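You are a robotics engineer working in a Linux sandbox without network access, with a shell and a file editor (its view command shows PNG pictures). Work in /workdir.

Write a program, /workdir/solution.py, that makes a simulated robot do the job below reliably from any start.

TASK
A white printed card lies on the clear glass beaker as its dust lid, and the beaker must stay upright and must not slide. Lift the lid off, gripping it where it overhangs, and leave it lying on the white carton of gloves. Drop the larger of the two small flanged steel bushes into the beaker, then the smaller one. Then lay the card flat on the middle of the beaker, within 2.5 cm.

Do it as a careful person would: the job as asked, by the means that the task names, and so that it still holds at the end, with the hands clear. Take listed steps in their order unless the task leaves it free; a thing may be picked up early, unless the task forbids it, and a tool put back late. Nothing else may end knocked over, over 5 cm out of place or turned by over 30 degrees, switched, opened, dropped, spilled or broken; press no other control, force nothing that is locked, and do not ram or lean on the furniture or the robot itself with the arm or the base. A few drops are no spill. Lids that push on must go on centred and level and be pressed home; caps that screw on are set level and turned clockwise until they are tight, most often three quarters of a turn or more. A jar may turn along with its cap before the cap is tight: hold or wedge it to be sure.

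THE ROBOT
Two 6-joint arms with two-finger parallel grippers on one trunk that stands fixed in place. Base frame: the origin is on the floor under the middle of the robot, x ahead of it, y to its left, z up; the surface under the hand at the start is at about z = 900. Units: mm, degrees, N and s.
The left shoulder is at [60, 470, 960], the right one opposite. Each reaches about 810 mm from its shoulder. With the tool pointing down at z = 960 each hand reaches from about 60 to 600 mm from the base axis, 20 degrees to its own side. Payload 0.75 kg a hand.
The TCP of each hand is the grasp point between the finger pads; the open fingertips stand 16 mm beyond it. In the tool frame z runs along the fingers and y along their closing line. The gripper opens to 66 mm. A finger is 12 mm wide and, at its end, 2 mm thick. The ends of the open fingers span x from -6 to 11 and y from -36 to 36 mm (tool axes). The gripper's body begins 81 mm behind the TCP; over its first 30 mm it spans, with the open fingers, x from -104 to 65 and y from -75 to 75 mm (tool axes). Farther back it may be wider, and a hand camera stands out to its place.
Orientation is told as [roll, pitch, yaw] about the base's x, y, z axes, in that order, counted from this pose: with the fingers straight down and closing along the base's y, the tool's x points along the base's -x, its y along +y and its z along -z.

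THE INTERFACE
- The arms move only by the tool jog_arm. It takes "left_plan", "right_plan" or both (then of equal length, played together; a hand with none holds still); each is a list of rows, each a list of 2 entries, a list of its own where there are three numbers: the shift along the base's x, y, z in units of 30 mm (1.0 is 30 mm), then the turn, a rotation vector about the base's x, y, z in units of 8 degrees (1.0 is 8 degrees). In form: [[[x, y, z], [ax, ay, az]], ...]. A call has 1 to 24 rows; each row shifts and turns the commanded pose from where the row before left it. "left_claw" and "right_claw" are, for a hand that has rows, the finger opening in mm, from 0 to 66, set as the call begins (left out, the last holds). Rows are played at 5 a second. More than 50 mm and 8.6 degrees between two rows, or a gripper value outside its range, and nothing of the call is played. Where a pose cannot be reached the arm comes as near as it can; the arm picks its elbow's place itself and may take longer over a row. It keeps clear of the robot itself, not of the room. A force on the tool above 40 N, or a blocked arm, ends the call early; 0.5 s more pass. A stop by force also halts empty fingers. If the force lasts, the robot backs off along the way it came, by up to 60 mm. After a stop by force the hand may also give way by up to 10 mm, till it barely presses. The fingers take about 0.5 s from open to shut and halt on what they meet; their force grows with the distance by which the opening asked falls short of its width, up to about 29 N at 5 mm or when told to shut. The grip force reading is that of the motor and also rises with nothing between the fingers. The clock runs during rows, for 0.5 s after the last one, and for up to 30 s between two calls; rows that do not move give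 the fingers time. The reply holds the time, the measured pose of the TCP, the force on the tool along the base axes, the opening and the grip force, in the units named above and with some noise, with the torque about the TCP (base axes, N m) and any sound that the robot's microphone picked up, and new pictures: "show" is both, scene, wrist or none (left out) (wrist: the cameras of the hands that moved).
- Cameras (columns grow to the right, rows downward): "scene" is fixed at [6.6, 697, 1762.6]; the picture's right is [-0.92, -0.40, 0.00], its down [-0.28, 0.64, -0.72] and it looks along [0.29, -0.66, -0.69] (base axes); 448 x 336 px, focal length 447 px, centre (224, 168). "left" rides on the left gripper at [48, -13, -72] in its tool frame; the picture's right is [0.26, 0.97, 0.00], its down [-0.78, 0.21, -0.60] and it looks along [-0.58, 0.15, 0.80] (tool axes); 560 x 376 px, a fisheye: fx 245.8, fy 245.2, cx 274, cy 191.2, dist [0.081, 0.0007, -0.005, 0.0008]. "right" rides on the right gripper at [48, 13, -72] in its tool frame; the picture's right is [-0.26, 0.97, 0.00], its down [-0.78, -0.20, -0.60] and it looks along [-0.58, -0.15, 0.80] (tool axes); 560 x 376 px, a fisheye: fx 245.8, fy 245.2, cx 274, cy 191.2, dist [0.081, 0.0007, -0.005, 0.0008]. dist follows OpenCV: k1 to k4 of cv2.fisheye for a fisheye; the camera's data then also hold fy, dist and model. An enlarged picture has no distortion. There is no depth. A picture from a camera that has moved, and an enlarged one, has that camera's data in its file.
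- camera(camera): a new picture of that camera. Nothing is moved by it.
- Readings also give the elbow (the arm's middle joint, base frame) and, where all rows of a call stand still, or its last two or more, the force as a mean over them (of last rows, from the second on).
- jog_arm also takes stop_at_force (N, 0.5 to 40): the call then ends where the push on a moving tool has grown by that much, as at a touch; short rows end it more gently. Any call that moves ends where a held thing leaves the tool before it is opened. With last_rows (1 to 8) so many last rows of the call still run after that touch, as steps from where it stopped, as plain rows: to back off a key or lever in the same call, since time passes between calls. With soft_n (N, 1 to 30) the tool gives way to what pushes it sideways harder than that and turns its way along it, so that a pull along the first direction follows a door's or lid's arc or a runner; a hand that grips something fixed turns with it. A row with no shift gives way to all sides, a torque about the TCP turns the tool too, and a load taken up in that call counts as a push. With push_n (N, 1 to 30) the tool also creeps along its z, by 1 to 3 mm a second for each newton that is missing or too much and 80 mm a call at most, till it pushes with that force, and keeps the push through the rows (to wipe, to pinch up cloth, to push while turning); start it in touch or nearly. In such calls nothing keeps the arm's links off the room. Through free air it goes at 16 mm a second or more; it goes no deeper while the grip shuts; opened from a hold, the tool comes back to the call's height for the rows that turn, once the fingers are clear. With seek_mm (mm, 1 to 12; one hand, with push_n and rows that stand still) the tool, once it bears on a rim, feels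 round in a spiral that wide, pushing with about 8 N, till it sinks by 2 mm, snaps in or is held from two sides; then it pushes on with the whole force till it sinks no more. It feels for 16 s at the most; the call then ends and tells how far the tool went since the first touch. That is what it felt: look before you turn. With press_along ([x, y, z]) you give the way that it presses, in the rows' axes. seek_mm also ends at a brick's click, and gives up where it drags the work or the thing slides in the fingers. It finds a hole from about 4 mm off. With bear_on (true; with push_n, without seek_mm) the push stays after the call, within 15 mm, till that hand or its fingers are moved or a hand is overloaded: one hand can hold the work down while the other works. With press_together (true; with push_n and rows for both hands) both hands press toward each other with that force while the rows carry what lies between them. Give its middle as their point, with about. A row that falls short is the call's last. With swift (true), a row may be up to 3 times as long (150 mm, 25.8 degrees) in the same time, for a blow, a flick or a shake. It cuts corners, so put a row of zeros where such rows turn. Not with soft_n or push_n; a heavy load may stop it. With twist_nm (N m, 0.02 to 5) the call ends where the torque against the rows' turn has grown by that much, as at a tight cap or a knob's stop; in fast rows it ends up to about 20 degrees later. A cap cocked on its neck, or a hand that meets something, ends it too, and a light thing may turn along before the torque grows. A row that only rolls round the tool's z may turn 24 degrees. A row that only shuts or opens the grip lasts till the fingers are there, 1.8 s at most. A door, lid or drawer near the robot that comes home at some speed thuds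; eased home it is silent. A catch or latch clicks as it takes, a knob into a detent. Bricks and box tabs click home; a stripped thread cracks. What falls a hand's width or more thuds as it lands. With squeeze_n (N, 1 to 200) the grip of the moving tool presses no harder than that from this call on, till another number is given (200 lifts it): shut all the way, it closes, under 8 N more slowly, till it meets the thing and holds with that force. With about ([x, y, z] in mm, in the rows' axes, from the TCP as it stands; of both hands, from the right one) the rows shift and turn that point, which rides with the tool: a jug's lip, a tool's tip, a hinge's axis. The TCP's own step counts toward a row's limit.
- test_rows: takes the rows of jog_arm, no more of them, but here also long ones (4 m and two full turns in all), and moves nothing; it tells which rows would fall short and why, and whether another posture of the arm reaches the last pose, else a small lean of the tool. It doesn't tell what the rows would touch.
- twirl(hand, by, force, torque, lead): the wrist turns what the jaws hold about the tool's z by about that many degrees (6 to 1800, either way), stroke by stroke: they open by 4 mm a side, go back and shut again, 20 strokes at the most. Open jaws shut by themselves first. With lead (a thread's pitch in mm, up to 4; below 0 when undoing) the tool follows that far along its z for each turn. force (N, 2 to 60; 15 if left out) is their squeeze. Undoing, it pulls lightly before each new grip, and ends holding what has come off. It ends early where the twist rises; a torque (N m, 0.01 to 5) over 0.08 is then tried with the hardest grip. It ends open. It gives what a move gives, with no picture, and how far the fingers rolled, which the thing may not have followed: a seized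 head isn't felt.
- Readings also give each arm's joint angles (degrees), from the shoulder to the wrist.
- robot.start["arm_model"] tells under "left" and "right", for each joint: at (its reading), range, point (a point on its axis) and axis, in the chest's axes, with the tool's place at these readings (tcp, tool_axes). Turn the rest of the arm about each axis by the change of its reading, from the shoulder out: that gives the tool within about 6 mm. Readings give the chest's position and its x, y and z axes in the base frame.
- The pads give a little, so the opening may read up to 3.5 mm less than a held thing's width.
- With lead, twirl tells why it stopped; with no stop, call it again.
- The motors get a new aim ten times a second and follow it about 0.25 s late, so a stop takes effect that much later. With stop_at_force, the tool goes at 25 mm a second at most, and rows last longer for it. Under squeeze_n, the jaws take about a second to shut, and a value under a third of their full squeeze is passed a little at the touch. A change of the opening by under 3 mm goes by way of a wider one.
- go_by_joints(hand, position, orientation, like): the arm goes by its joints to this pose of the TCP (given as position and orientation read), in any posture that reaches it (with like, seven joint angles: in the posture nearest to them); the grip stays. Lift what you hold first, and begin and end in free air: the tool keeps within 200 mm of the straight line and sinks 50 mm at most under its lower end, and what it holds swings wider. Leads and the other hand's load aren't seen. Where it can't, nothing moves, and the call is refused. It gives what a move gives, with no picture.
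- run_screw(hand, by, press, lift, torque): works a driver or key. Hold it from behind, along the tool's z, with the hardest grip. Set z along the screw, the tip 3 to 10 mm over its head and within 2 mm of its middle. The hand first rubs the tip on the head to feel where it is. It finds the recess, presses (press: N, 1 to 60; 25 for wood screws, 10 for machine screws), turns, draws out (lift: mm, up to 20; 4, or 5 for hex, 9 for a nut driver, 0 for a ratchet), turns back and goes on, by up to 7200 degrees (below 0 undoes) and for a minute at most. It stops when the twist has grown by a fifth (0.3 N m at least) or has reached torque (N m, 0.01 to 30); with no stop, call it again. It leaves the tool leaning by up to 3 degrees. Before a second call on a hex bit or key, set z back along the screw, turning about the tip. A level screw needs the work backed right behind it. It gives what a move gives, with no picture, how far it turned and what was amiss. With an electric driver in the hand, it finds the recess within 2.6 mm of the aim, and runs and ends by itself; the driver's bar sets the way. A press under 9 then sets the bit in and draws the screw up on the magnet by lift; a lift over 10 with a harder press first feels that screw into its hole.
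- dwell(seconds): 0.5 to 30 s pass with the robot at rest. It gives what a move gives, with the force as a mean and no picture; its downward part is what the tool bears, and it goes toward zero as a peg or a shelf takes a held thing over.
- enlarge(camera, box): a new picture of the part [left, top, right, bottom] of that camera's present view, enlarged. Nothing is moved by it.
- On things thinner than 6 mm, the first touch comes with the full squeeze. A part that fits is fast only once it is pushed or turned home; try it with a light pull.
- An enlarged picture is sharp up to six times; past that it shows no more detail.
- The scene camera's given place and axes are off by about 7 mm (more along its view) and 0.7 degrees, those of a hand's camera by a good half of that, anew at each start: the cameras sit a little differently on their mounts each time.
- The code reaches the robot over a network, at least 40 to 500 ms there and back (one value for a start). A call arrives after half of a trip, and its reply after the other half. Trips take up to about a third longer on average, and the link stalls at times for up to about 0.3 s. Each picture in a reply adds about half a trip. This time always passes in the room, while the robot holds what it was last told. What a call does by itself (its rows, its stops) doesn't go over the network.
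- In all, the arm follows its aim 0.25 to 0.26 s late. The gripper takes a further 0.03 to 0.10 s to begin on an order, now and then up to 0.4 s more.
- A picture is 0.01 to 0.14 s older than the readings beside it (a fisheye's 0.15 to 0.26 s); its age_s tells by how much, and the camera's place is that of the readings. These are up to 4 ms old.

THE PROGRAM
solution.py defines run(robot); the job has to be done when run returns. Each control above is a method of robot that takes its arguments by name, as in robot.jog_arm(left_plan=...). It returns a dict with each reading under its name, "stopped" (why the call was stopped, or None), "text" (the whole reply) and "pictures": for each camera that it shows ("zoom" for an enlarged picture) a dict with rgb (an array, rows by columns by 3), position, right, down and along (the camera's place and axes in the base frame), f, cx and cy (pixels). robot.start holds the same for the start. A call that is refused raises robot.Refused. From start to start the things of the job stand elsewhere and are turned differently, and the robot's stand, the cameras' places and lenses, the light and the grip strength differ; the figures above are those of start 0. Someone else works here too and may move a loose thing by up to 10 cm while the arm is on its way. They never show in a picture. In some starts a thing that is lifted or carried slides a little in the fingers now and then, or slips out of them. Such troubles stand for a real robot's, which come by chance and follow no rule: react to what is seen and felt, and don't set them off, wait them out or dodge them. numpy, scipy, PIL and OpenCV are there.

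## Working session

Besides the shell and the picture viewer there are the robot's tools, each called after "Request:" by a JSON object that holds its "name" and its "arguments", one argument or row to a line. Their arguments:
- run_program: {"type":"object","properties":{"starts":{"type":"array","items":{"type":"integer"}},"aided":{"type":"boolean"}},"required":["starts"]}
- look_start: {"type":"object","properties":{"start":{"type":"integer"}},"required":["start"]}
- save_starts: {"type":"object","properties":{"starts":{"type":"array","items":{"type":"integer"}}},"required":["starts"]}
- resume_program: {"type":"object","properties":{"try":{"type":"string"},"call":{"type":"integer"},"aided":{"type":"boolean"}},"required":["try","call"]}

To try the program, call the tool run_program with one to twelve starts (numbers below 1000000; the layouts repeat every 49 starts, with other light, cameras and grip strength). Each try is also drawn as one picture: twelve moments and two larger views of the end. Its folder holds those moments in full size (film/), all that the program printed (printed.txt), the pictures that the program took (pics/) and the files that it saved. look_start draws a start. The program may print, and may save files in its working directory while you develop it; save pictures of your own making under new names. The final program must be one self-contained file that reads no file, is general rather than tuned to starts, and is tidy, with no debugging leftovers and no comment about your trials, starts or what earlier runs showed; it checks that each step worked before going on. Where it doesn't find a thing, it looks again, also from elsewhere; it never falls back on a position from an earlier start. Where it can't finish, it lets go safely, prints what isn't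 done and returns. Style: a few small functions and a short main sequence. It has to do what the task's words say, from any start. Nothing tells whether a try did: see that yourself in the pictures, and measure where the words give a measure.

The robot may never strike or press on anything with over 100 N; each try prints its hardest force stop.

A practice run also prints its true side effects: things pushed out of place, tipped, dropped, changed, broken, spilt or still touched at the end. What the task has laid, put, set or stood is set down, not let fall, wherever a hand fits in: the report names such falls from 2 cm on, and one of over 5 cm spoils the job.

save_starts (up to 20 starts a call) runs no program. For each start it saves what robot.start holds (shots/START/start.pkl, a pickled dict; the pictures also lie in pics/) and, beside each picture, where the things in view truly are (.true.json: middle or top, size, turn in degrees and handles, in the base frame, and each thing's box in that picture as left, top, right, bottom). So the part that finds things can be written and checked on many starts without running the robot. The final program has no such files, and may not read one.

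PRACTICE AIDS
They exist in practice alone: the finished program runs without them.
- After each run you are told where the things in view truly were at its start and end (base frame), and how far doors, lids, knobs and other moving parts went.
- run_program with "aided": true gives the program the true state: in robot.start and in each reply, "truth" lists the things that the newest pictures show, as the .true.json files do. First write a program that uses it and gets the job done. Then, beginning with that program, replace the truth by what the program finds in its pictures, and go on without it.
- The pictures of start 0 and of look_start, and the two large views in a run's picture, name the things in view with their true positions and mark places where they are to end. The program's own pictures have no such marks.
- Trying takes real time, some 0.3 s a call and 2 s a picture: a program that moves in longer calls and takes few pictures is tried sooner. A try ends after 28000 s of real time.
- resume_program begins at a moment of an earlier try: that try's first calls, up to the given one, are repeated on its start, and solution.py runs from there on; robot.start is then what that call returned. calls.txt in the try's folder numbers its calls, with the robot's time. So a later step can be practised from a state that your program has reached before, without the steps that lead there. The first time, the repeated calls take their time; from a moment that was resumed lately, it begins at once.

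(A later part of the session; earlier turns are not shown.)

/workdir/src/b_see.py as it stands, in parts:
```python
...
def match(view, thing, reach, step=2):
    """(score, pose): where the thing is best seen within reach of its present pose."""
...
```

Request:
{"name": "run_program", "arguments": {
  "starts": [5,6,7,8,9,10,11,12,14,15,16,17],
  "aided": true
}}

```text
start 5: the program ran to its end; ended at 519 s after 181 calls; force stops 0; side effects: none; picture: runs/012_start5/film.png
truly, at the start (base frame, mm): batch card middle [525.0, -88.0, 996.0], turned 157.0 degrees; box of nitrile gloves middle [375.0, -290.0, 933.0], turned 98.0 degrees; large flanged bush middle [411.0, 14.0, 911.0], turned 6.0 degrees; lab beaker middle [524.0, -89.0, 947.0], turned 67.0 degrees; small flanged bush middle [318.0, -79.0, 910.0], turned 33.0 degrees; green pass bin middle [369.0, 350.0, 927.0], turned 90.0 degrees; bench brush middle [450.0, 660.0, 917.0], turned 175.0 degrees; ink pad middle [644.0, 455.0, 908.0], turned -90.0 degrees; green circuit board middle [625.0, -219.0, 910.0], turned 93.0 degrees
truly, at the end (base frame, mm): batch card middle [527.0, -89.0, 996.0], turned 157.0 degrees; box of nitrile gloves middle [375.0, -290.0, 933.0], turned 98.0 degrees; large flanged bush middle [523.0, -91.0, 915.0], turned -2.0 degrees; lab beaker middle [524.0, -89.0, 947.0], turned 67.0 degrees; small flanged bush middle [534.0, -75.0, 914.0], turned -47.0 degrees; green pass bin middle [369.0, 350.0, 927.0], turned 90.0 degrees; bench brush middle [450.0, 660.0, 917.0], turned 175.0 degrees; ink pad middle [644.0, 455.0, 908.0], turned -90.0 degrees; small silver module middle [624.0, -482.0, 918.0], turned 87.0 degrees; small silver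 module middle [624.0, -427.0, 918.0], turned 89.0 degrees; small silver module middle [624.0, -372.0, 918.0], turned 91.0 degrees
truly, parts that move: bench scale tare button slides from 0 (shut) to 2 (open) mm: -0 at the start, -0 to -0 on the way, -0 at the end; shims drawer slides from 0 (shut) to 340 (open) mm: 0 at the start, 0 to 0 on the way, 0 at the end; marking press lever turns from 0 (shut) to 80 (open) degrees: -0 at the start, -0 to -0 on the way, -0 at the end; press ram slides from -1 (shut) to 52 (open) mm: -0 at the start, -0 to -0 on the way, -0 at the end; tools drawer slides from 0 (shut) to 340 (open) mm: 0 at the start, 0 to 0 on the way, 0 at the end; spares drawer slides from 0 (shut) to 340 (open) mm: 0 at the start, 0 to 0 on the way, 0 at the end; packing drawer slides from 0 (shut) to 340 (open) mm: 0 at the start, 0 to 0 on the way, 0 at the end

start 6: the program ran to its end; ended at 419 s after 153 calls; force stops 0; side effects: none; picture: runs/012_start6/film.png
truly, at the start (base frame, mm): batch card middle [481.0, 38.0, 996.0], turned -29.0 degrees; box of nitrile gloves middle [380.0, -194.0, 933.0], turned -152.0 degrees; large flanged bush middle [387.0, 29.0, 911.0], turned -173.0 degrees; lab beaker middle [482.0, 40.0, 947.0], turned -119.0 degrees; small flanged bush middle [239.0, 352.0, 910.0], turned 43.0 degrees; small silver module middle [575.0, -283.0, 918.0], turned 87.0 degrees; green circuit board middle [576.0, 129.0, 910.0], turned 86.0 degrees; green circuit board middle [576.0, 55.0, 910.0], turned 94.0 degrees; small silver module middle [575.0, -228.0, 918.0], turned 89.0 degrees; green circuit board middle [576.0, -19.0, 910.0], turned 93.0 degrees
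truly, at the end (base frame, mm): batch card middle [367.0, -171.0, 967.0], turned -74.0 degrees; box of nitrile gloves middle [380.0, -194.0, 933.0], turned -152.0 degrees; lab beaker middle [482.0, 40.0, 947.0], turned -119.0 degrees; small flanged bush middle [239.0, 352.0, 910.0], turned 43.0 degrees; green pass bin middle [320.0, 550.0, 927.0], turned 90.0 degrees; red reject bin middle [555.0, 380.0, 927.0], turned 90.0 degrees; tools drawer middle [392.0, 426.0, 763.0], slid to 0.0 (shut 0.0, open 340.0); small silver module middle [575.0, -283.0, 918.0], turned 87.0 degrees; green circuit board middle [576.0, 129.0, 910.0], turned 86.0 degrees
truly, parts that move: red emergency stop slides from 0 (shut) to 8 (open) mm: 0 at the start, 0 to 0 on the way, 0 at the end; tools drawer slides from 0 (shut) to 340 (open) mm: 0 at the start, 0 to 0 on the way, 0 at the end; marking press lever turns from 0 (shut) to 80 (open) degrees: -0 at the start, -0 to -0 on the way, -0 at the end; press ram slides from -1 (shut) to 52 (open) mm: -0 at the start, -0 to -0 on the way, -0 at the end; gauge plunger slides from 0 (shut) to 20 (open) mm: -0 at the start, -0 to -0 on the way, -0 at the end; shims drawer slides from 0 (shut) to 340 (open) mm: 0 at the start, 0 to 0 on the way, 0 at the end; spares drawer slides from 0 (shut) to 340 (open) mm: 0 at the start, 0 to 0 on the way, 0 at the end
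small neither arm can take the small bush to the beaker

start 7: the program ran to its end; ended at 468 s after 169 calls; force stops 0; side effects: none; picture: runs/012_start7/film.png
truly, at the start (base frame, mm): batch card middle [447.0, -50.0, 996.0], turned -180.0 degrees; box of nitrile gloves middle [421.0, -246.0, 933.0], turned -103.0 degrees; large flanged bush middle [235.0, -136.0, 911.0], turned -29.0 degrees; lab beaker middle [447.0, -52.0, 947.0], turned 90.0 degrees; small flanged bush middle [292.0, -125.0, 910.0], turned 88.0 degrees; green pass bin middle [297.0, 350.0, 927.0], turned 90.0 degrees; bench brush middle [400.0, 660.0, 917.0], turned 175.0 degrees; ink pad middle [572.0, 455.0, 908.0], turned -90.0 degrees; small silver module middle [552.0, -317.0, 918.0], turned 93.0 degrees; green circuit board middle [553.0, -219.0, 910.0], turned 93.0 degrees; small silver module middle [552.0, -372.0, 918.0], turned 91.0 degrees; small silver module middle [552.0, -427.0, 918.0], turned 89.0 degrees; green circuit board middle [553.0, -145.0, 910.0], turned 94.0 degrees; cleaning sponge middle [570.0, 660.0, 916.0]; black module tray middle [582.0, -400.0, 906.0], turned 90.0 degrees; blue board tray middle [582.0, -145.0, 904.0], turned 90.0 degrees
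truly, at the end (base frame, mm): batch card middle [450.0, -50.0, 996.0], turned 179.0 degrees; box of nitrile gloves middle [421.0, -246.0, 933.0], turned -103.0 degrees; lab beaker middle [448.0, -51.0, 947.0], turned 90.0 degrees; green pass bin middle [297.0, 350.0, 927.0], turned 90.0 degrees; bench brush middle [400.0, 660.0, 917.0], turned 175.0 degrees; small silver module middle [552.0, -482.0, 918.0], turned 87.0 degrees; small silver module middle [552.0, -427.0, 918.0], turned 89.0 degrees; ink pad middle [572.0, 455.0, 908.0], turned -90.0 degrees; small silver module middle [552.0, -372.0, 918.0], turned 91.0 degrees; small silver module middle [552.0, -317.0, 918.0], turned 93.0 degrees; black module tray middle [582.0, -400.0, 906.0], turned 90.0 degrees; small silver module middle [612.0, -482.0, 918.0], turned 88.0 degrees; small silver module middle [612.0, -427.0, 918.0], turned 90.0 degrees; small silver module middle [612.0, -372.0, 918.0], turned 92.0 degrees; cleaning sponge middle [570.0, 660.0, 916.0]
truly, parts that move: bench scale tare button slides from 0 (shut) to 2 (open) mm: -0 at the start, -0 to -0 on the way, -0 at the end; tools drawer slides from 0 (shut) to 340 (open) mm: 0 at the start, 0 to 0 on the way, 0 at the end; shims drawer slides from 0 (shut) to 340 (open) mm: 0 at the start, 0 to 0 on the way, 0 at the end; marking press lever turns from 0 (shut) to 80 (open) degrees: -0 at the start, -0 to -0 on the way, -0 at the end; press ram slides from -1 (shut) to 52 (open) mm: -0 at the start, -0 to -0 on the way, -0 at the end; spares drawer slides from 0 (shut) to 340 (open) mm: 0 at the start, 0 to 0 on the way, 0 at the end

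start 8: the program ran to its end; ended at 477 s after 179 calls; force stops 0; side effects: none; picture: runs/012_start8/film.png
truly, at the start (base frame, mm): batch card middle [572.0, -36.0, 996.0], turned 164.0 degrees; box of nitrile gloves middle [440.0, -373.0, 933.0], turned 45.0 degrees; large flanged bush middle [308.0, -155.0, 911.0], turned -166.0 degrees; lab beaker middle [572.0, -38.0, 947.0], turned 74.0 degrees; small flanged bush middle [473.0, -33.0, 910.0], turned -151.0 degrees; bench brush middle [400.0, 610.0, 917.0], turned 175.0 degrees; green pass bin middle [407.0, 300.0, 927.0], turned 90.0 degrees; cleaning sponge middle [570.0, 610.0, 916.0]; shims drawer middle [392.0, -265.0, 763.0], slid to 0.0 (shut 0.0, open 340.0)
truly, at the end (base frame, mm): batch card middle [575.0, -40.0, 996.0], turned 164.0 degrees; box of nitrile gloves middle [440.0, -373.0, 933.0], turned 45.0 degrees; large flanged bush middle [585.0, -25.0, 915.0], turned -166.0 degrees; lab beaker middle [572.0, -38.0, 947.0], turned 74.0 degrees; small flanged bush middle [558.0, -47.0, 913.0], turned 118.0 degrees; bench brush middle [400.0, 610.0, 917.0], turned 175.0 degrees; green pass bin middle [407.0, 300.0, 927.0], turned 90.0 degrees; cleaning sponge middle [570.0, 610.0, 916.0]; small silver module middle [662.0, -478.0, 918.0], turned 89.0 degrees
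truly, parts that move: shims drawer slides from 0 (shut) to 340 (open) mm: 0 at the start, 0 to 0 on the way, 0 at the end; gauge plunger slides from 0 (shut) to 20 (open) mm: -0 at the start, -0 to -0 on the way, -0 at the end; tools drawer slides from 0 (shut) to 340 (open) mm: 0 at the start, 0 to 0 on the way, 0 at the end; marking press lever turns from 0 (shut) to 80 (open) degrees: -0 at the start, -0 to -0 on the way, -0 at the end; press ram slides from -1 (shut) to 52 (open) mm: -0 at the start, -0 to -0 on the way, -0 at the end; height gauge slide slides from 0 (shut) to 80 (open) mm: 80 at the start, 80 to 80 on the way, 80 at the end; spares drawer slides from 0 (shut) to 340 (open) mm: 0 at the start, 0 to 0 on the way, 0 at the end

start 9: the program ran to its end; ended at 516 s after 187 calls; force stops 0; side effects: none; picture: runs/012_start9/film.png
truly, at the start (base frame, mm): batch card middle [446.0, -50.0, 996.0], turned 180.0 degrees; box of nitrile gloves middle [311.0, -259.0, 933.0], turned 178.0 degrees; large flanged bush middle [320.0, -107.0, 911.0], turned 138.0 degrees; lab beaker middle [446.0, -52.0, 947.0], turned 90.0 degrees; small flanged bush middle [375.0, 48.0, 910.0], turned 98.0 degrees; green pass bin middle [296.0, 350.0, 927.0], turned 90.0 degrees; bench brush middle [400.0, 660.0, 917.0], turned 175.0 degrees; ink pad middle [571.0, 455.0, 908.0], turned -90.0 degrees; green circuit board middle [552.0, -145.0, 910.0], turned 94.0 degrees; green circuit board middle [552.0, -219.0, 910.0], turned 93.0 degrees; green circuit board middle [552.0, -71.0, 910.0], turned 86.0 degrees; cleaning sponge middle [570.0, 660.0, 916.0]; blue board tray middle [581.0, -145.0, 904.0], turned 90.0 degrees; small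 silver module middle [551.0, -318.0, 918.0], turned 93.0 degrees; shims drawer middle [392.0, -215.0, 763.0], slid to 0.0 (shut 0.0, open 340.0); green circuit board middle [610.0, -145.0, 910.0], turned 91.0 degrees
truly, at the end (base frame, mm): batch card middle [451.0, -49.0, 996.0], turned -177.0 degrees; box of nitrile gloves middle [311.0, -259.0, 933.0], turned 178.0 degrees; lab beaker middle [447.0, -51.0, 947.0], turned 90.0 degrees; small flanged bush middle [452.0, -66.0, 913.0], turned -55.0 degrees; green pass bin middle [296.0, 350.0, 927.0], turned 90.0 degrees; small silver module middle [551.0, -483.0, 918.0], turned 87.0 degrees; small silver module middle [551.0, -428.0, 918.0], turned 89.0 degrees; small silver module middle [551.0, -373.0, 918.0], turned 91.0 degrees; ink pad middle [571.0, 455.0, 908.0], turned -90.0 degrees; small silver module middle [551.0, -318.0, 918.0], turned 93.0 degrees; black module tray middle [581.0, -400.0, 906.0], turned 90.0 degrees; small silver module middle [611.0, -483.0, 918.0], turned 88.0 degrees; small silver module middle [611.0, -428.0, 918.0], turned 90.0 degrees; small silver module middle [611.0, -373.0, 918.0], turned 92.0 degrees
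truly, parts that move: shims drawer slides from 0 (shut) to 340 (open) mm: 0 at the start, 0 to 0 on the way, 0 at the end; bench scale tare button slides from 0 (shut) to 2 (open) mm: -0 at the start, -0 to -0 on the way, -0 at the end; tools drawer slides from 0 (shut) to 340 (open) mm: 0 at the start, 0 to 0 on the way, 0 at the end; marking press lever turns from 0 (shut) to 80 (open) degrees: -0 at the start, -0 to -0 on the way, -0 at the end
small bush moved

start 10: the program ran to its end; ended at 543 s after 181 calls; force stops 0; side effects: none; picture: runs/012_start10/film.png
truly, at the start (base frame, mm): batch card middle [612.0, 251.0, 996.0], turned -51.0 degrees; box of nitrile gloves middle [465.0, -178.0, 933.0], turned 30.0 degrees; large flanged bush middle [260.0, 73.0, 911.0], turned -74.0 degrees; lab beaker middle [613.0, 252.0, 947.0], turned -140.0 degrees; small flanged bush middle [277.0, 248.0, 910.0], turned 22.0 degrees; green pass bin middle [402.0, 550.0, 927.0], turned 90.0 degrees
truly, at the end (base frame, mm): batch card middle [611.0, 250.0, 996.0], turned -52.0 degrees; box of nitrile gloves middle [465.0, -178.0, 933.0], turned 30.0 degrees; large flanged bush middle [628.0, 245.0, 915.0], turned -31.0 degrees; lab beaker middle [613.0, 252.0, 947.0], turned -140.0 degrees; green pass bin middle [402.0, 550.0, 927.0], turned 90.0 degrees; red reject bin middle [637.0, 380.0, 927.0], turned 90.0 degrees; white setting block middle [649.0, -680.0, 964.0], turned 90.0 degrees
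truly, parts that move: red emergency stop slides from 0 (shut) to 8 (open) mm: 0 at the start, 0 to 0 on the way, 0 at the end; white reset key slides from 0 (shut) to 4 (open) mm: -0 at the start, -0 to -0 on the way, -0 at the end; yellow insulation key slides from 0 (shut) to 4 (open) mm: -0 at the start, -0 to -0 on the way, -0 at the end; tools drawer slides from 0 (shut) to 340 (open) mm: 0 at the start, 0 to 0 on the way, 0 at the end; marking press lever turns from 0 (shut) to 80 (open) degrees: -0 at the start, -0 to -0 on the way, -0 at the end; press ram slides from -1 (shut) to 52 (open) mm: -0 at the start, -0 to -0 on the way, -0 at the end; gauge plunger slides from 0 (shut) to 20 (open) mm: -0 at the start, -0 to -0 on the way, -0 at the end; shims drawer slides from 0 (shut) to 340 (open) mm: 0 at the start, 0 to 0 on the way, 0 at the end

start 11: the program ran to its end; ended at 601 s after 225 calls; force stops 0; side effects: none; picture: runs/012_start11/film.png
truly, at the start (base frame, mm): batch card middle [532.0, 4.0, 996.0], turned -168.0 degrees; box of nitrile gloves middle [327.0, -332.0, 933.0], turned 133.0 degrees; large flanged bush middle [310.0, -150.0, 911.0], turned -98.0 degrees; lab beaker middle [532.0, 2.0, 947.0], turned 102.0 degrees; small flanged bush middle [277.0, 82.0, 910.0], turned -36.0 degrees; bench brush middle [400.0, 610.0, 917.0], turned 175.0 degrees; green pass bin middle [286.0, 300.0, 927.0], turned 90.0 degrees; ink pad middle [561.0, 405.0, 908.0], turned -90.0 degrees; green circuit board middle [542.0, -121.0, 910.0], turned 86.0 degrees; cleaning sponge middle [570.0, 610.0, 916.0]; green circuit board middle [542.0, -195.0, 910.0], turned 94.0 degrees; green circuit board middle [542.0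, -269.0, 910.0], turned 93.0 degrees; blue board tray middle [571.0, -195.0, 904.0], turned 90.0 degrees; green circuit board middle [600.0, -121.0, 910.0], turned 92.0 degrees; green circuit board middle [600.0, -195.0, 910.0], turned 91.0 degrees; red reject bin middle [521.0, 130.0, 927.0], turned 90.0 degrees
truly, at the end (base frame, mm): batch card middle [537.0, 4.0, 996.0], turned -168.0 degrees; box of nitrile gloves middle [327.0, -332.0, 933.0], turned 133.0 degrees; lab beaker middle [532.0, 3.0, 947.0], turned 102.0 degrees; bench brush middle [400.0, 610.0, 917.0], turned 175.0 degrees; green pass bin middle [286.0, 300.0, 927.0], turned 90.0 degrees; small silver module middle [541.0, -477.0, 918.0], turned 89.0 degrees; small silver module middle [541.0, -422.0, 918.0], turned 91.0 degrees; small silver module middle [541.0, -532.0, 918.0], turned 87.0 degrees; ink pad middle [561.0, 405.0, 908.0], turned -90.0 degrees; small silver module middle [541.0, -367.0, 918.0], turned 93.0 degrees; black module tray middle [571.0, -450.0, 906.0], turned 90.0 degrees; small silver module middle [601.0, -477.0, 918.0], turned 90.0 degrees; cleaning sponge middle [570.0, 610.0, 916.0]; small silver module middle [601.0, -422.0, 918.0], turned 92.0 degrees; small silver module middle [601.0, -532.0, 918.0], turned 88.0 degrees; green circuit board middle [542.0, -269.0, 910.0], turned 93.0 degrees
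truly, parts that move: bench scale tare button slides from 0 (shut) to 2 (open) mm: -0 at the start, -0 to -0 on the way, -0 at the end; shims drawer slides from 0 (shut) to 340 (open) mm: 0 at the start, 0 to 0 on the way, 0 at the end; tools drawer slides from 0 (shut) to 340 (open) mm: 0 at the start, 0 to 0 on the way, 0 at the end; marking press lever turns from 0 (shut) to 80 (open) degrees: -0 at the start, -0 to -0 on the way, -0 at the end; press ram slides from -1 (shut) to 52 (open) mm: -0 at the start, -0 to -0 on the way, -0 at the end; gauge plunger slides from 0 (shut) to 20 (open) mm: -0 at the start, -0 to -0 on the way, -0 at the end; height gauge slide slides from 0 (shut) to 80 (open) mm: 80 at the start, 80 to 80 on the way, 80 at the end; spares drawer slides from 0 (shut) to 340 (open) mm: 0 at the start, 0 to 0 on the way, 0 at the end
carton lost
cheated carton
cheated card
large bush moved
cheated carton
cheated card

start 12: the program ran to its end; ended at 483 s after 174 calls; force stops 0; side effects: none; picture: runs/012_start12/film.png
truly, at the start (base frame, mm): batch card middle [550.0, -51.0, 996.0], turned -20.0 degrees; box of nitrile gloves middle [481.0, -251.0, 933.0], turned -111.0 degrees; large flanged bush middle [359.0, -87.0, 911.0], turned -158.0 degrees; lab beaker middle [551.0, -49.0, 947.0], turned -110.0 degrees; small flanged bush middle [323.0, 104.0, 910.0], turned 74.0 degrees; green pass bin middle [432.0, 350.0, 927.0], turned 90.0 degrees; bench brush middle [450.0, 660.0, 917.0], turned 175.0 degrees; shims drawer middle [442.0, -215.0, 763.0], slid to 0.0 (shut 0.0, open 340.0)
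truly, at the end (base frame, mm): batch card middle [552.0, -53.0, 996.0], turned -20.0 degrees; box of nitrile gloves middle [481.0, -251.0, 933.0], turned -111.0 degrees; large flanged bush middle [559.0, -35.0, 915.0], turned -142.0 degrees; lab beaker middle [551.0, -48.0, 947.0], turned -110.0 degrees; small flanged bush middle [544.0, -67.0, 913.0], turned -40.0 degrees; green pass bin middle [432.0, 350.0, 927.0], turned 90.0 degrees; bench brush middle [450.0, 660.0, 917.0], turned 175.0 degrees
truly, parts that move: shims drawer slides from 0 (shut) to 340 (open) mm: 0 at the start, 0 to 0 on the way, 0 at the end; marking press lever turns from 0 (shut) to 80 (open) degrees: -0 at the start, -0 to -0 on the way, -0 at the end; press ram slides from -1 (shut) to 52 (open) mm: -0 at the start, -0 to -0 on the way, -0 at the end; tools drawer slides from 0 (shut) to 340 (open) mm: 0 at the start, 0 to 0 on the way, 0 at the end; gauge plunger slides from 0 (shut) to 20 (open) mm: -0 at the start, -0 to -0 on the way, -0 at the end; spares drawer slides from 0 (shut) to 340 (open) mm: 0 at the start, 0 to 0 on the way, 0 at the end; packing drawer slides from 0 (shut) to 340 (open) mm: 0 at the start, 0 to 0 on the way, 0 at the end

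start 14: the program ran to its end; ended at 190 s after 64 calls; force stops 0; side effects: none; picture: runs/012_start14/film.png
truly, at the start (base frame, mm): batch card middle [525.0, -91.0, 996.0], turned 69.0 degrees; box of nitrile gloves middle [373.0, -264.0, 933.0], turned -26.0 degrees; large flanged bush middle [293.0, -118.0, 911.0], turned -98.0 degrees; lab beaker middle [523.0, -90.0, 947.0], turned -21.0 degrees; small flanged bush middle [365.0, -24.0, 910.0], turned 52.0 degrees; green pass bin middle [361.0, 350.0, 927.0], turned 90.0 degrees; bench brush middle [450.0, 660.0, 917.0], turned 175.0 degrees; green circuit board middle [617.0, -219.0, 910.0], turned 93.0 degrees; ink pad middle [636.0, 455.0, 908.0], turned -90.0 degrees; green circuit board middle [617.0, -145.0, 910.0], turned 94.0 degrees; small silver module middle [616.0, -317.0, 918.0], turned 93.0 degrees; green circuit board middle [617.0, -71.0, 910.0], turned 86.0 degrees; shims drawer middle [442.0, -215.0, 763.0], slid to 0.0 (shut 0.0, open 340.0); small silver module middle [616.0, -372.0, 918.0], turned 91.0 degrees; blue board tray middle [646.0, -145.0, 904.0], turned 90.0 degrees
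truly, at the end (base frame, mm): batch card middle [525.0, -91.0, 996.0], turned 69.0 degrees; box of nitrile gloves middle [373.0, -264.0, 933.0], turned -26.0 degrees; large flanged bush middle [293.0, -118.0, 911.0], turned -98.0 degrees; lab beaker middle [523.0, -90.0, 947.0], turned -21.0 degrees; small flanged bush middle [365.0, -24.0, 910.0], turned 52.0 degrees; green pass bin middle [361.0, 350.0, 927.0], turned 90.0 degrees; bench brush middle [450.0, 660.0, 917.0], turned 175.0 degrees; ink pad middle [636.0, 455.0, 908.0], turned -90.0 degrees
truly, parts that move: shims drawer slides from 0 (shut) to 340 (open) mm: 0 at the start, 0 to 0 on the way, 0 at the end; bench scale tare button slides from 0 (shut) to 2 (open) mm: -0 at the start, -0 to -0 on the way, -0 at the end
Traceback (most recent call last):
  File "solution.py", line 770, in run
    try: _run(_Spy(robot))
         ~~~~^^^^^^^^^^^^^
  File "solution.py", line 677, in run
    calibrate(world.arms, world.card)
    ~~~~~~~~~^^^^^^^^^^^^^^^^^^^^^^^^
  File "solution.py", line 754, in g
    try: r = f(*a, **k)
             ~^^^^^^^^^
  File "solution.py", line 431, in calibrate
    raise Trouble(f"the {arm.side} camera has too few good views of the card")
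<run_path>.Trouble: the right camera has too few good views of the card

start 15: the program ran to its end; ended at 498 s after 184 calls; force stops 0; side effects: none; picture: runs/012_start15/film.png
truly, at the start (base frame, mm): batch card middle [437.0, -50.0, 996.0], turned 180.0 degrees; box of nitrile gloves middle [366.0, -292.0, 933.0], turned 17.0 degrees; large flanged bush middle [260.0, -13.0, 911.0], turned 5.0 degrees; lab beaker middle [437.0, -52.0, 947.0], turned 90.0 degrees; small flanged bush middle [303.0, -7.0, 910.0], turned 71.0 degrees; green pass bin middle [287.0, 350.0, 927.0], turned 90.0 degrees; bench brush middle [400.0, 660.0, 917.0], turned 175.0 degrees; green circuit board middle [543.0, -219.0, 910.0], turned 93.0 degrees; green circuit board middle [543.0, -145.0, 910.0], turned 94.0 degrees; ink pad middle [562.0, 455.0, 908.0], turned -90.0 degrees; small silver module middle [542.0, -318.0, 918.0], turned 93.0 degrees; green circuit board middle [543.0, -71.0, 910.0], turned 86.0 degrees; blue board tray middle [572.0, -145.0, 904.0], turned 90.0 degrees; small silver module middle [542.0, -373.0, 918.0], turned 91.0 degrees; green circuit board middle [601.0, -145.0, 910.0], turned 91.0 degrees; green circuit board middle [601.0, -71.0, 910.0], turned 92.0 degrees
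truly, at the end (base frame, mm): batch card middle [439.0, -51.0, 996.0], turned 180.0 degrees; box of nitrile gloves middle [366.0, -292.0, 933.0], turned 17.0 degrees; lab beaker middle [437.0, -51.0, 947.0], turned 90.0 degrees; small flanged bush middle [434.0, -66.0, 913.0], turned -31.0 degrees; green pass bin middle [287.0, 350.0, 927.0], turned 90.0 degrees; bench brush middle [400.0, 660.0, 917.0], turned 175.0 degrees; small silver module middle [542.0, -483.0, 918.0], turned 87.0 degrees; small silver module middle [542.0, -428.0, 918.0], turned 89.0 degrees; small silver module middle [542.0, -373.0, 918.0], turned 91.0 degrees; ink pad middle [562.0, 455.0, 908.0], turned -90.0 degrees; small silver module middle [542.0, -318.0, 918.0], turned 93.0 degrees; black module tray middle [572.0, -400.0, 906.0], turned 90.0 degrees; small silver module middle [602.0, -483.0, 918.0], turned 88.0 degrees; small silver module middle [602.0, -428.0, 918.0], turned 90.0 degrees; small silver module middle [602.0, -373.0, 918.0], turned 92.0 degrees; cleaning sponge middle [570.0, 660.0, 916.0]
truly, parts that move: bench scale tare button slides from 0 (shut) to 2 (open) mm: -0 at the start, -0 to -0 on the way, -0 at the end; tools drawer slides from 0 (shut) to 340 (open) mm: 0 at the start, 0 to 0 on the way, 0 at the end; shims drawer slides from 0 (shut) to 340 (open) mm: 0 at the start, 0 to 0 on the way, 0 at the end; spares drawer slides from 0 (shut) to 340 (open) mm: 0 at the start, 0 to 0 on the way, 0 at the end; packing drawer slides from 0 (shut) to 340 (open) mm: 0 at the start, 0 to 0 on the way, 0 at the end
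small bush moved

start 16: the program ran to its end; ended at 603 s after 219 calls; force stops 0; side effects: none; picture: runs/012_start16/film.png
truly, at the start (base frame, mm): batch card middle [542.0, -117.0, 996.0], turned -5.0 degrees; box of nitrile gloves middle [352.0, -249.0, 933.0], turned -99.0 degrees; large flanged bush middle [247.0, -202.0, 911.0], turned -79.0 degrees; lab beaker middle [542.0, -115.0, 947.0], turned -95.0 degrees; small flanged bush middle [440.0, 3.0, 910.0], turned 102.0 degrees; bench brush middle [400.0, 610.0, 917.0], turned 175.0 degrees; green pass bin middle [382.0, 300.0, 927.0], turned 90.0 degrees; cleaning sponge middle [570.0, 610.0, 916.0]; shims drawer middle [392.0, -265.0, 763.0], slid to 0.0 (shut 0.0, open 340.0); ink pad middle [657.0, 405.0, 908.0], turned -90.0 degrees
truly, at the end (base frame, mm): batch card middle [548.0, -122.0, 996.0], turned -5.0 degrees; box of nitrile gloves middle [352.0, -249.0, 933.0], turned -99.0 degrees; lab beaker middle [544.0, -114.0, 947.0], turned -95.0 degrees; bench brush middle [400.0, 610.0, 917.0], turned 175.0 degrees; green pass bin middle [382.0, 300.0, 927.0], turned 90.0 degrees; cleaning sponge middle [570.0, 610.0, 916.0]; small silver module middle [637.0, -477.0, 918.0], turned 89.0 degrees; small silver module middle [637.0, -422.0, 918.0], turned 91.0 degrees; small silver module middle [637.0, -532.0, 918.0], turned 87.0 degrees; ink pad middle [657.0, 405.0, 908.0], turned -90.0 degrees; small silver module middle [637.0, -367.0, 918.0], turned 93.0 degrees
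truly, parts that move: shims drawer slides from 0 (shut) to 340 (open) mm: 0 at the start, 0 to 0 on the way, 0 at the end; gauge plunger slides from 0 (shut) to 20 (open) mm: -0 at the start, -0 to -0 on the way, -0 at the end; tools drawer slides from 0 (shut) to 340 (open) mm: 0 at the start, 0 to 0 on the way, 0 at the end; marking press lever turns from 0 (shut) to 80 (open) degrees: -0 at the start, -0 to -0 on the way, -0 at the end; press ram slides from -1 (shut) to 52 (open) mm: -0 at the start, -0 to -0 on the way, -0 at the end; spares drawer slides from 0 (shut) to 340 (open) mm: 0 at the start, 0 to 0 on the way, 0 at the end; flux remover spray trigger turns from 0 (shut) to 20 (open) degrees: -0 at the start, -0 to -0 on the way, -0 at the end; packing drawer slides from 0 (shut) to 340 (open) mm: 0 at the start, 0 to 0 on the way, 0 at the end
cheated large bush
cheated card

start 17: the program ran to its end; ended at 462 s after 187 calls; force stops 0; side effects: none; picture: runs/012_start17/film.png
truly, at the start (base frame, mm): batch card middle [549.0, -29.0, 996.0], turned 114.0 degrees; box of nitrile gloves middle [375.0, -178.0, 933.0], turned -5.0 degrees; large flanged bush middle [303.0, -59.0, 911.0], turned -146.0 degrees; lab beaker middle [547.0, -30.0, 947.0], turned 24.0 degrees; small flanged bush middle [256.0, 33.0, 910.0], turned 162.0 degrees; green pass bin middle [403.0, 350.0, 927.0], turned 90.0 degrees; bench brush middle [400.0, 660.0, 917.0], turned 175.0 degrees; cleaning sponge middle [570.0, 660.0, 916.0]; green circuit board middle [659.0, -219.0, 910.0], turned 93.0 degrees; green circuit board middle [659.0, -145.0, 910.0], turned 94.0 degrees
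truly, at the end (base frame, mm): batch card middle [549.0, -29.0, 996.0], turned 114.0 degrees; box of nitrile gloves middle [375.0, -178.0, 933.0], turned -5.0 degrees; lab beaker middle [548.0, -29.0, 947.0], turned 24.0 degrees; green pass bin middle [403.0, 350.0, 927.0], turned 90.0 degrees; small silver module middle [658.0, -483.0, 918.0], turned 87.0 degrees; small silver module middle [658.0, -428.0, 918.0], turned 89.0 degrees
truly, parts that move: shims drawer slides from 0 (shut) to 340 (open) mm: 0 at the start, 0 to 0 on the way, 0 at the end; gauge plunger slides from 0 (shut) to 20 (open) mm: -0 at the start, -0 to -0 on the way, -0 at the end; marking press lever turns from 0 (shut) to 80 (open) degrees: -0 at the start, -0 to -0 on the way, -0 at the end; press ram slides from -1 (shut) to 52 (open) mm: -0 at the start, -0 to -0 on the way, -0 at the end; tools drawer slides from 0 (shut) to 340 (open) mm: 0 at the start, 0 to 0 on the way, 0 at the end; packing drawer slides from 0 (shut) to 340 (open) mm: 0 at the start, 0 to 0 on the way, 0 at the end; spares drawer slides from 0 (shut) to 340 (open) mm: 0 at the start, 0 to 0 on the way, 0 at the end
```

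```bash
cd /workdir; cat > dev/sum1.sh <<'EOF'
for d in "$@"; do echo -n "== ${d#runs/} "; grep -E "seen|LAID|rel |< match" $d/notes.txt | awk '/seen/{f=1} f' | sed -E 's/< match.*-> \(([0-9.]+),.*/S\1/; s/<\[.*ERR\[[^]]*\]//; s/seen //; s/ rel //; s/ bush//' | cut -c13- | tr '\n' ' ' | sed 's/  */ /g; s/S0//g'; echo; done
EOF
bash dev/sum1.sh runs/012_start{5,7,8,9,10,11,12,15,16,17}; grep -E "< match|< adjust" runs/012_start14/notes.txt | sed -E 's/card<[^>]*>//' | cut -c1-120 | head -24; grep -B3 "T lab beaker" runs/012_start16/notes.txt | cut -c1-150 | tail -12
```

```text
== 012_start5 carton[ 3.6 -2.4] .98 card[ 0.7 -0.5] LAID[-0.6 1.9 0. ] .67 card[ 2.3 -2.9] .70 beaker[-0.2 -1.8] .93 large[-1.4 -1.2] .89 hover[-0.8 -1.6] .94 near[-0.3 -2. ] .70 beaker[-1.1 -1.4] .96 small[-0.2 -2.5] .85 hover[ 0.4 -3.3] .78 near[ 0.1 -2.9] .69 beaker[-0.2 -1.8] .88 carton[ 3.5 -2.5] .72 card[ 2.2 -2.8] LAID[ 2.4 -0.1 0. ] .98 card[-0.1 -0.7] 
== 012_start7 carton[ 0.8 -0.4] .97 card[-0.1 -0. ] LAID[-0.5 -0.6 0. ] .81 card[ 3.1 -0.7] .72 beaker[-1. -1.] .89 large[ 1.5 -2.5] .83 hover[ 1. -2.3] .80 near[ 1. -2.3] .72 beaker[ 0. -1.] .95 small[ 0.9 -2. ] .91 hover[ 0.9 -1.5] .87 near[ 1. -1.] .66 beaker[ 0. -1.] .91 carton[ 0.7 -0.2] .82 card[ 1.4 -0.4] LAID[ 2. -0. 0.] .97 card[ 0.4 -0.3] 
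== 012_start8 carton[ 4. -3.2] .97 carton[ 3.8 -2.8] .98 card[-0.4 -0.4] LAID[-1.5 -1.4 0. ] .67 card[ 3.1 -2.2] .77 beaker[-1.1 -1.9] .95 large[ 0.2 -3. ] .82 hover[ 0.8 -3.4] .76 near[ 0.8 -3.4] .67 beaker[-1.8 -0.6] .72 small[-0.8 -1.6] .92 hover[ 0.5 -0.9] .98 near[ 0. -1.1] .60 beaker[-0.1 -2.2] .89 carton[ 3.6 -3. ] .70 card[ 2.8 -1.8] LAID[ 2.6 -1.8 0. ] .98 card[-0.3 -0.3] 
== 012_start9 carton[-1.4 2.3] .96 card[-0.1 -0.1] LAID[-2.7 -0.2 0. ] .74 card[-1.2 1.3] .75 beaker[-1. 0.] .92 large[-0.8 1.4] .83 hover[-0.4 1. ] .67 near[0.7 0.7] .73 beaker[ 0. -1.] .96 small[0.9 0.6] .87 hover[0.5 0.1] .13 near[ 16.7 -121.5] .91 small[1.6 0.5] .88 hover[1.5 1. ] .95 near[1.5 1. ] .70 beaker[ 0. -1.] .91 carton[-1.7 2.4] .73 card[-1.3 1.5] LAID[4. 1. 0.] .98 card[-0.4 0.7] 
== 012_start10 carton[ 0.9 -1.9] .99 card[ 0.2 -0.1] LAID[ 1.6 -2.3 0. ] .66 card[0.8 0. ] .70 beaker[-0.9 0.4] .94 large[-0.9 1.3] .79 hover[-0.8 0.8] .85 near[-0.6 0.3] .69 beaker[0.5 0.3] .95 small[-0.4 0.9] .86 hover[0.3 0.7] .83 near[-0.2 0.5] .72 beaker[-0.1 1.1] .83 carton[ 0.8 -1.4] .73 card[0.8 0.5] LAID[-0.4 -1.8 0. ] .98 card[-0.4 0.1] 
== 012_start11 carton[ 7.3 -2.7] .97 carton[ 8. -3.3] .97 card[-0.5 0.9] LAID[-1.4 0.6 0. ] .82 card[ 4.9 -5.3] .71 card[ 5.1 -6.3] .63 beaker[-0. 2.] .91 large[ 1.4 -4.2] .83 hover[ 2.8 -5.4] .19 near[-109.3 63.3] .79 large[ 2.6 -2.4] .82 hover[ 3.6 -3.1] .80 near[ 2.6 -2.9] .54 beaker[0.7 2.2] .95 small[-1.7 -3.1] .87 hover[-2.1 -2.8] .87 near[-1.4 -2.7] .51 beaker[0.2 0. ] .84 carton[ 8.3 -3.8] .83 carton[ 7.8 -4.2] .80 card[ 4.9 -5.6] .87 card[ 7.5 -1.5] LAID[ 5.2 -1. 0. ] .98 card[-1.1 1.6] 
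== 012_start12 carton[ 0.4 -0.3] .98 card[ 0.5 -0.1] LAID[ 1.6 -0.5 0. ] .77 card[ 1.4 -1.1] .73 beaker[-2. -1.7] .90 large[-0.1 -1.1] .80 hover[ 0.7 -1.9] .85 near[ 0.7 -1.9] .61 beaker[ 0.6 -1.5] .95 small[-2.4 -3. ] .96 hover[ 0.3 -0.6] .86 near[0.6 0.3] .60 beaker[ 0.6 -1.5] .90 carton[-0.2 -0.5] .77 card[ 1.5 -1.1] LAID[ 1. -1.7 0. ] .98 card[-0.1 -0.2] 
== 012_start15 carton[-0.4 -1.9] .97 card[ 0.1 -0.3] LAID[-0.9 1.4 0. ] .77 card[-0.3 -0.7] .73 beaker[-1. -2.] .91 large[0.5 0. ] .83 hover[0.5 0.5] .85 near[-0. 0.5] .72 beaker[-0. -2.] .97 small[0.2 0.5] .75 hover[-0.3 0.6] .22 near[ 12.1 -31.9] .89 small[ 0.8 -0. ] .91 hover[1. 0.5] .98 near[1. 0.5] .70 beaker[ 0. -1.] .90 carton[-0.6 -2. ] .75 card[-0.7 -0.5] LAID[ 2. -1. 0.] .97 card[ 0.1 -0.6] 
== 012_start16 carton[ 1.3 -2.8] .99 card[-0.1 -0.4] LAID[-0.2 1.7 0. ] .72 card[ 1.7 -4.4] .73 beaker[-0.9 -0.9] .87 large[ 0.7 -6. ] .76 large[ 1.3 -6.9] .89 hover[ 0.7 -6.5] .79 near[ 0.3 -6.6] .70 beaker[-1.8 -1. ] .64 small[-1.7 -1.4] .92 hover[-1.6 -1.9] .96 near[-2.6 -2.1] .74 beaker[-0.8 -1.1] .89 carton[-0. -3.8] .75 card[ 1.3 -5.7] .67 card[ 2.3 -5.8] LAID[ 5. -4.9 0. ] .98 card[ 0.2 -0.4] 
== 012_start17 carton[-1. -0.2] .97 card[-0.4 -0.5] LAID[ 1.2 -3.1 0. ] .74 card[-0.7 1.5] .71 beaker[0.2 0.2] .82 large[0.7 1.7] .71 hover[-0.7 1.9] .84 near[-1. 2.4] .67 beaker[-0.8 -0.8] .97 small[0.1 3.6] .79 hover[0.3 2.5] .89 near[-0. 3.2] .66 beaker[-0.8 -0.8] .88 carton[-1.1 -0.1] .71 card[-0.4 1.4] LAID[0. 0. 0.] .98 card[0.4 0.1] 
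  38.7   56 < match (view#3,  ERR[-95.  91.   0.]) -> (0.58, <[ 610. -405.  997.] -9.0>) cpu 0.2
  38.7   56 < match (view#5,  ERR[-95.  91.   0.]) -> (0.69, <[544. -63. 997.] 66.0>) cpu 0.1
  38.7   56 < match (view#7,  ERR[-95.  91.   0.]) -> (0.86, <[532. -69. 997.] 69.0>) cpu 0.1
  38.7   56 < match (view#9,  ERR[-95.  91.   0.]) -> (0.74, <[535. -66. 997.] 66.0>) cpu 0.1
  38.7   56 < match (view#12,  ERR[-95.  91.   0.]) -> (0.65, <[676. 393. 997.] -90.0>) cpu 0.1
  38.7   56 < match (view#14,  ERR[-95.  91.   0.]) -> (0.69, <[607. -15. 997.] 0.0>) cpu 0.1
  38.7   57 < match (view#16,  ERR[-95.  91.   0.]) -> (0.89, <[ 292. -249.  997.] 63.0>) cpu 0.1
  38.7   57 < match (view#18,  ERR[-95.  91.   0.]) -> (0.84, <[ 520. -120.  997.] 72.0>) cpu 0.1
  45.3   67 < match (view#21,  ERR[-233. -158.    0.]) -> (0.51, <[ 348.5 -226.2  997. ] -27.0>) cpu 0.0
  62.9   86 < match (view#26,  ERR[-233. -158.    0.]) -> (0.66, <[ 355.4 -256.6  997. ] -27.0>) cpu 0.0
  72.9   98 < match (view#29,  ERR[-233. -158.    0.]) -> (0.64, <[ 311.5 -276.9  997. ] 60.0>) cpu 0.0
  86.4  112 < match (view#33,  ERR[-233. -158.    0.]) -> (0.71, <[ 342.6 -295.   997. ] -27.0>) cpu 0.0
  86.4  112 < adjust ( ERR[-191.7 -215.2    0. ]) -> None cpu 0.1
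 102.4  127 < match (view#37,  ERR[-191.7 -215.2    0. ]) -> (0.52, <[ 393.  -263.6  997. ] -25.6>) cpu 0.0
 112.8  138 < match (view#40,  ERR[-191.7 -215.2    0. ]) -> (0.64, <[ 313.4 -263.4  997. ] -115.6>) cpu 0.0
 121.5  150 < match (view#43,  ERR[-191.7 -215.2    0. ]) -> (0.57, <[ 315.6 -225.9  997. ] -25.6>) cpu 0.0
 131.9  161 < match (view#46,  ERR[-191.7 -215.2    0. ]) -> (0.52, <[ 383.6 -301.7  997. ] -25.6>) cpu 0.0
 142.2  176 < match (view#49,  ERR[-191.7 -215.2    0. ]) -> (0.63, <[ 318.1 -254.7  997. ] -115.6>) cpu 0.0
 151.7  192 < match (view#52,  ERR[-191.7 -215.2    0. ]) -> (0.59, <[ 346.6 -261.   997. ] -25.6>) cpu 0.0
 161.3  207 < match (view#55,  ERR[-191.7 -215.2    0. ]) -> (0.53, <[ 306.3 -259.6  997. ] -25.6>) cpu 0.0
 171.5  217 < match (view#58,  ERR[-191.7 -215.2    0. ]) -> (0.58, <[ 329.8 -229.1  997. ] -25.6>) cpu 0.0
 176.4  223 < match (view#60,  ERR[-191.7 -215.2    0. ]) -> (0.61, <[ 313.5 -233.9  997. ] -25.6>) cpu 0.0
 189.3  237 < match (view#64,  ERR[-191.7 -215.2    0. ]) -> (0.54, <[ 397.6 -259.3  997. ] -25.6>) cpu 0.0
   0.0    0         T batch card [542.0, -117.0, 996.0] -5.0 0
   0.0    0         T box of nitrile gloves [352.0, -249.0, 933.0] -99.0 0
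   0.0    0         T large flanged bush [247.0, -202.0, 911.0] -79.0 0
   0.0    0         T lab beaker [542.0, -115.0, 947.0] -95.0 0
--
 424.5  489       miss [ 0.1  0.5 -1. ] q [36. 42. 48.  3. 60. -5.] dq [-0.   0.   0.2  0.1 -0.3 -0.1]
 425.8  491     #151 r 2 claw 31 [547.0, -125.7, 1009.3] F [-1.7, -0.2, -4.0] open 30.8 0.1  
 425.8  491         T large flanged bush [553.0, -109.0, 915.0] -35.0 0
 425.8  491         T lab beaker [544.0, -114.0, 947.0] -95.0 0
```

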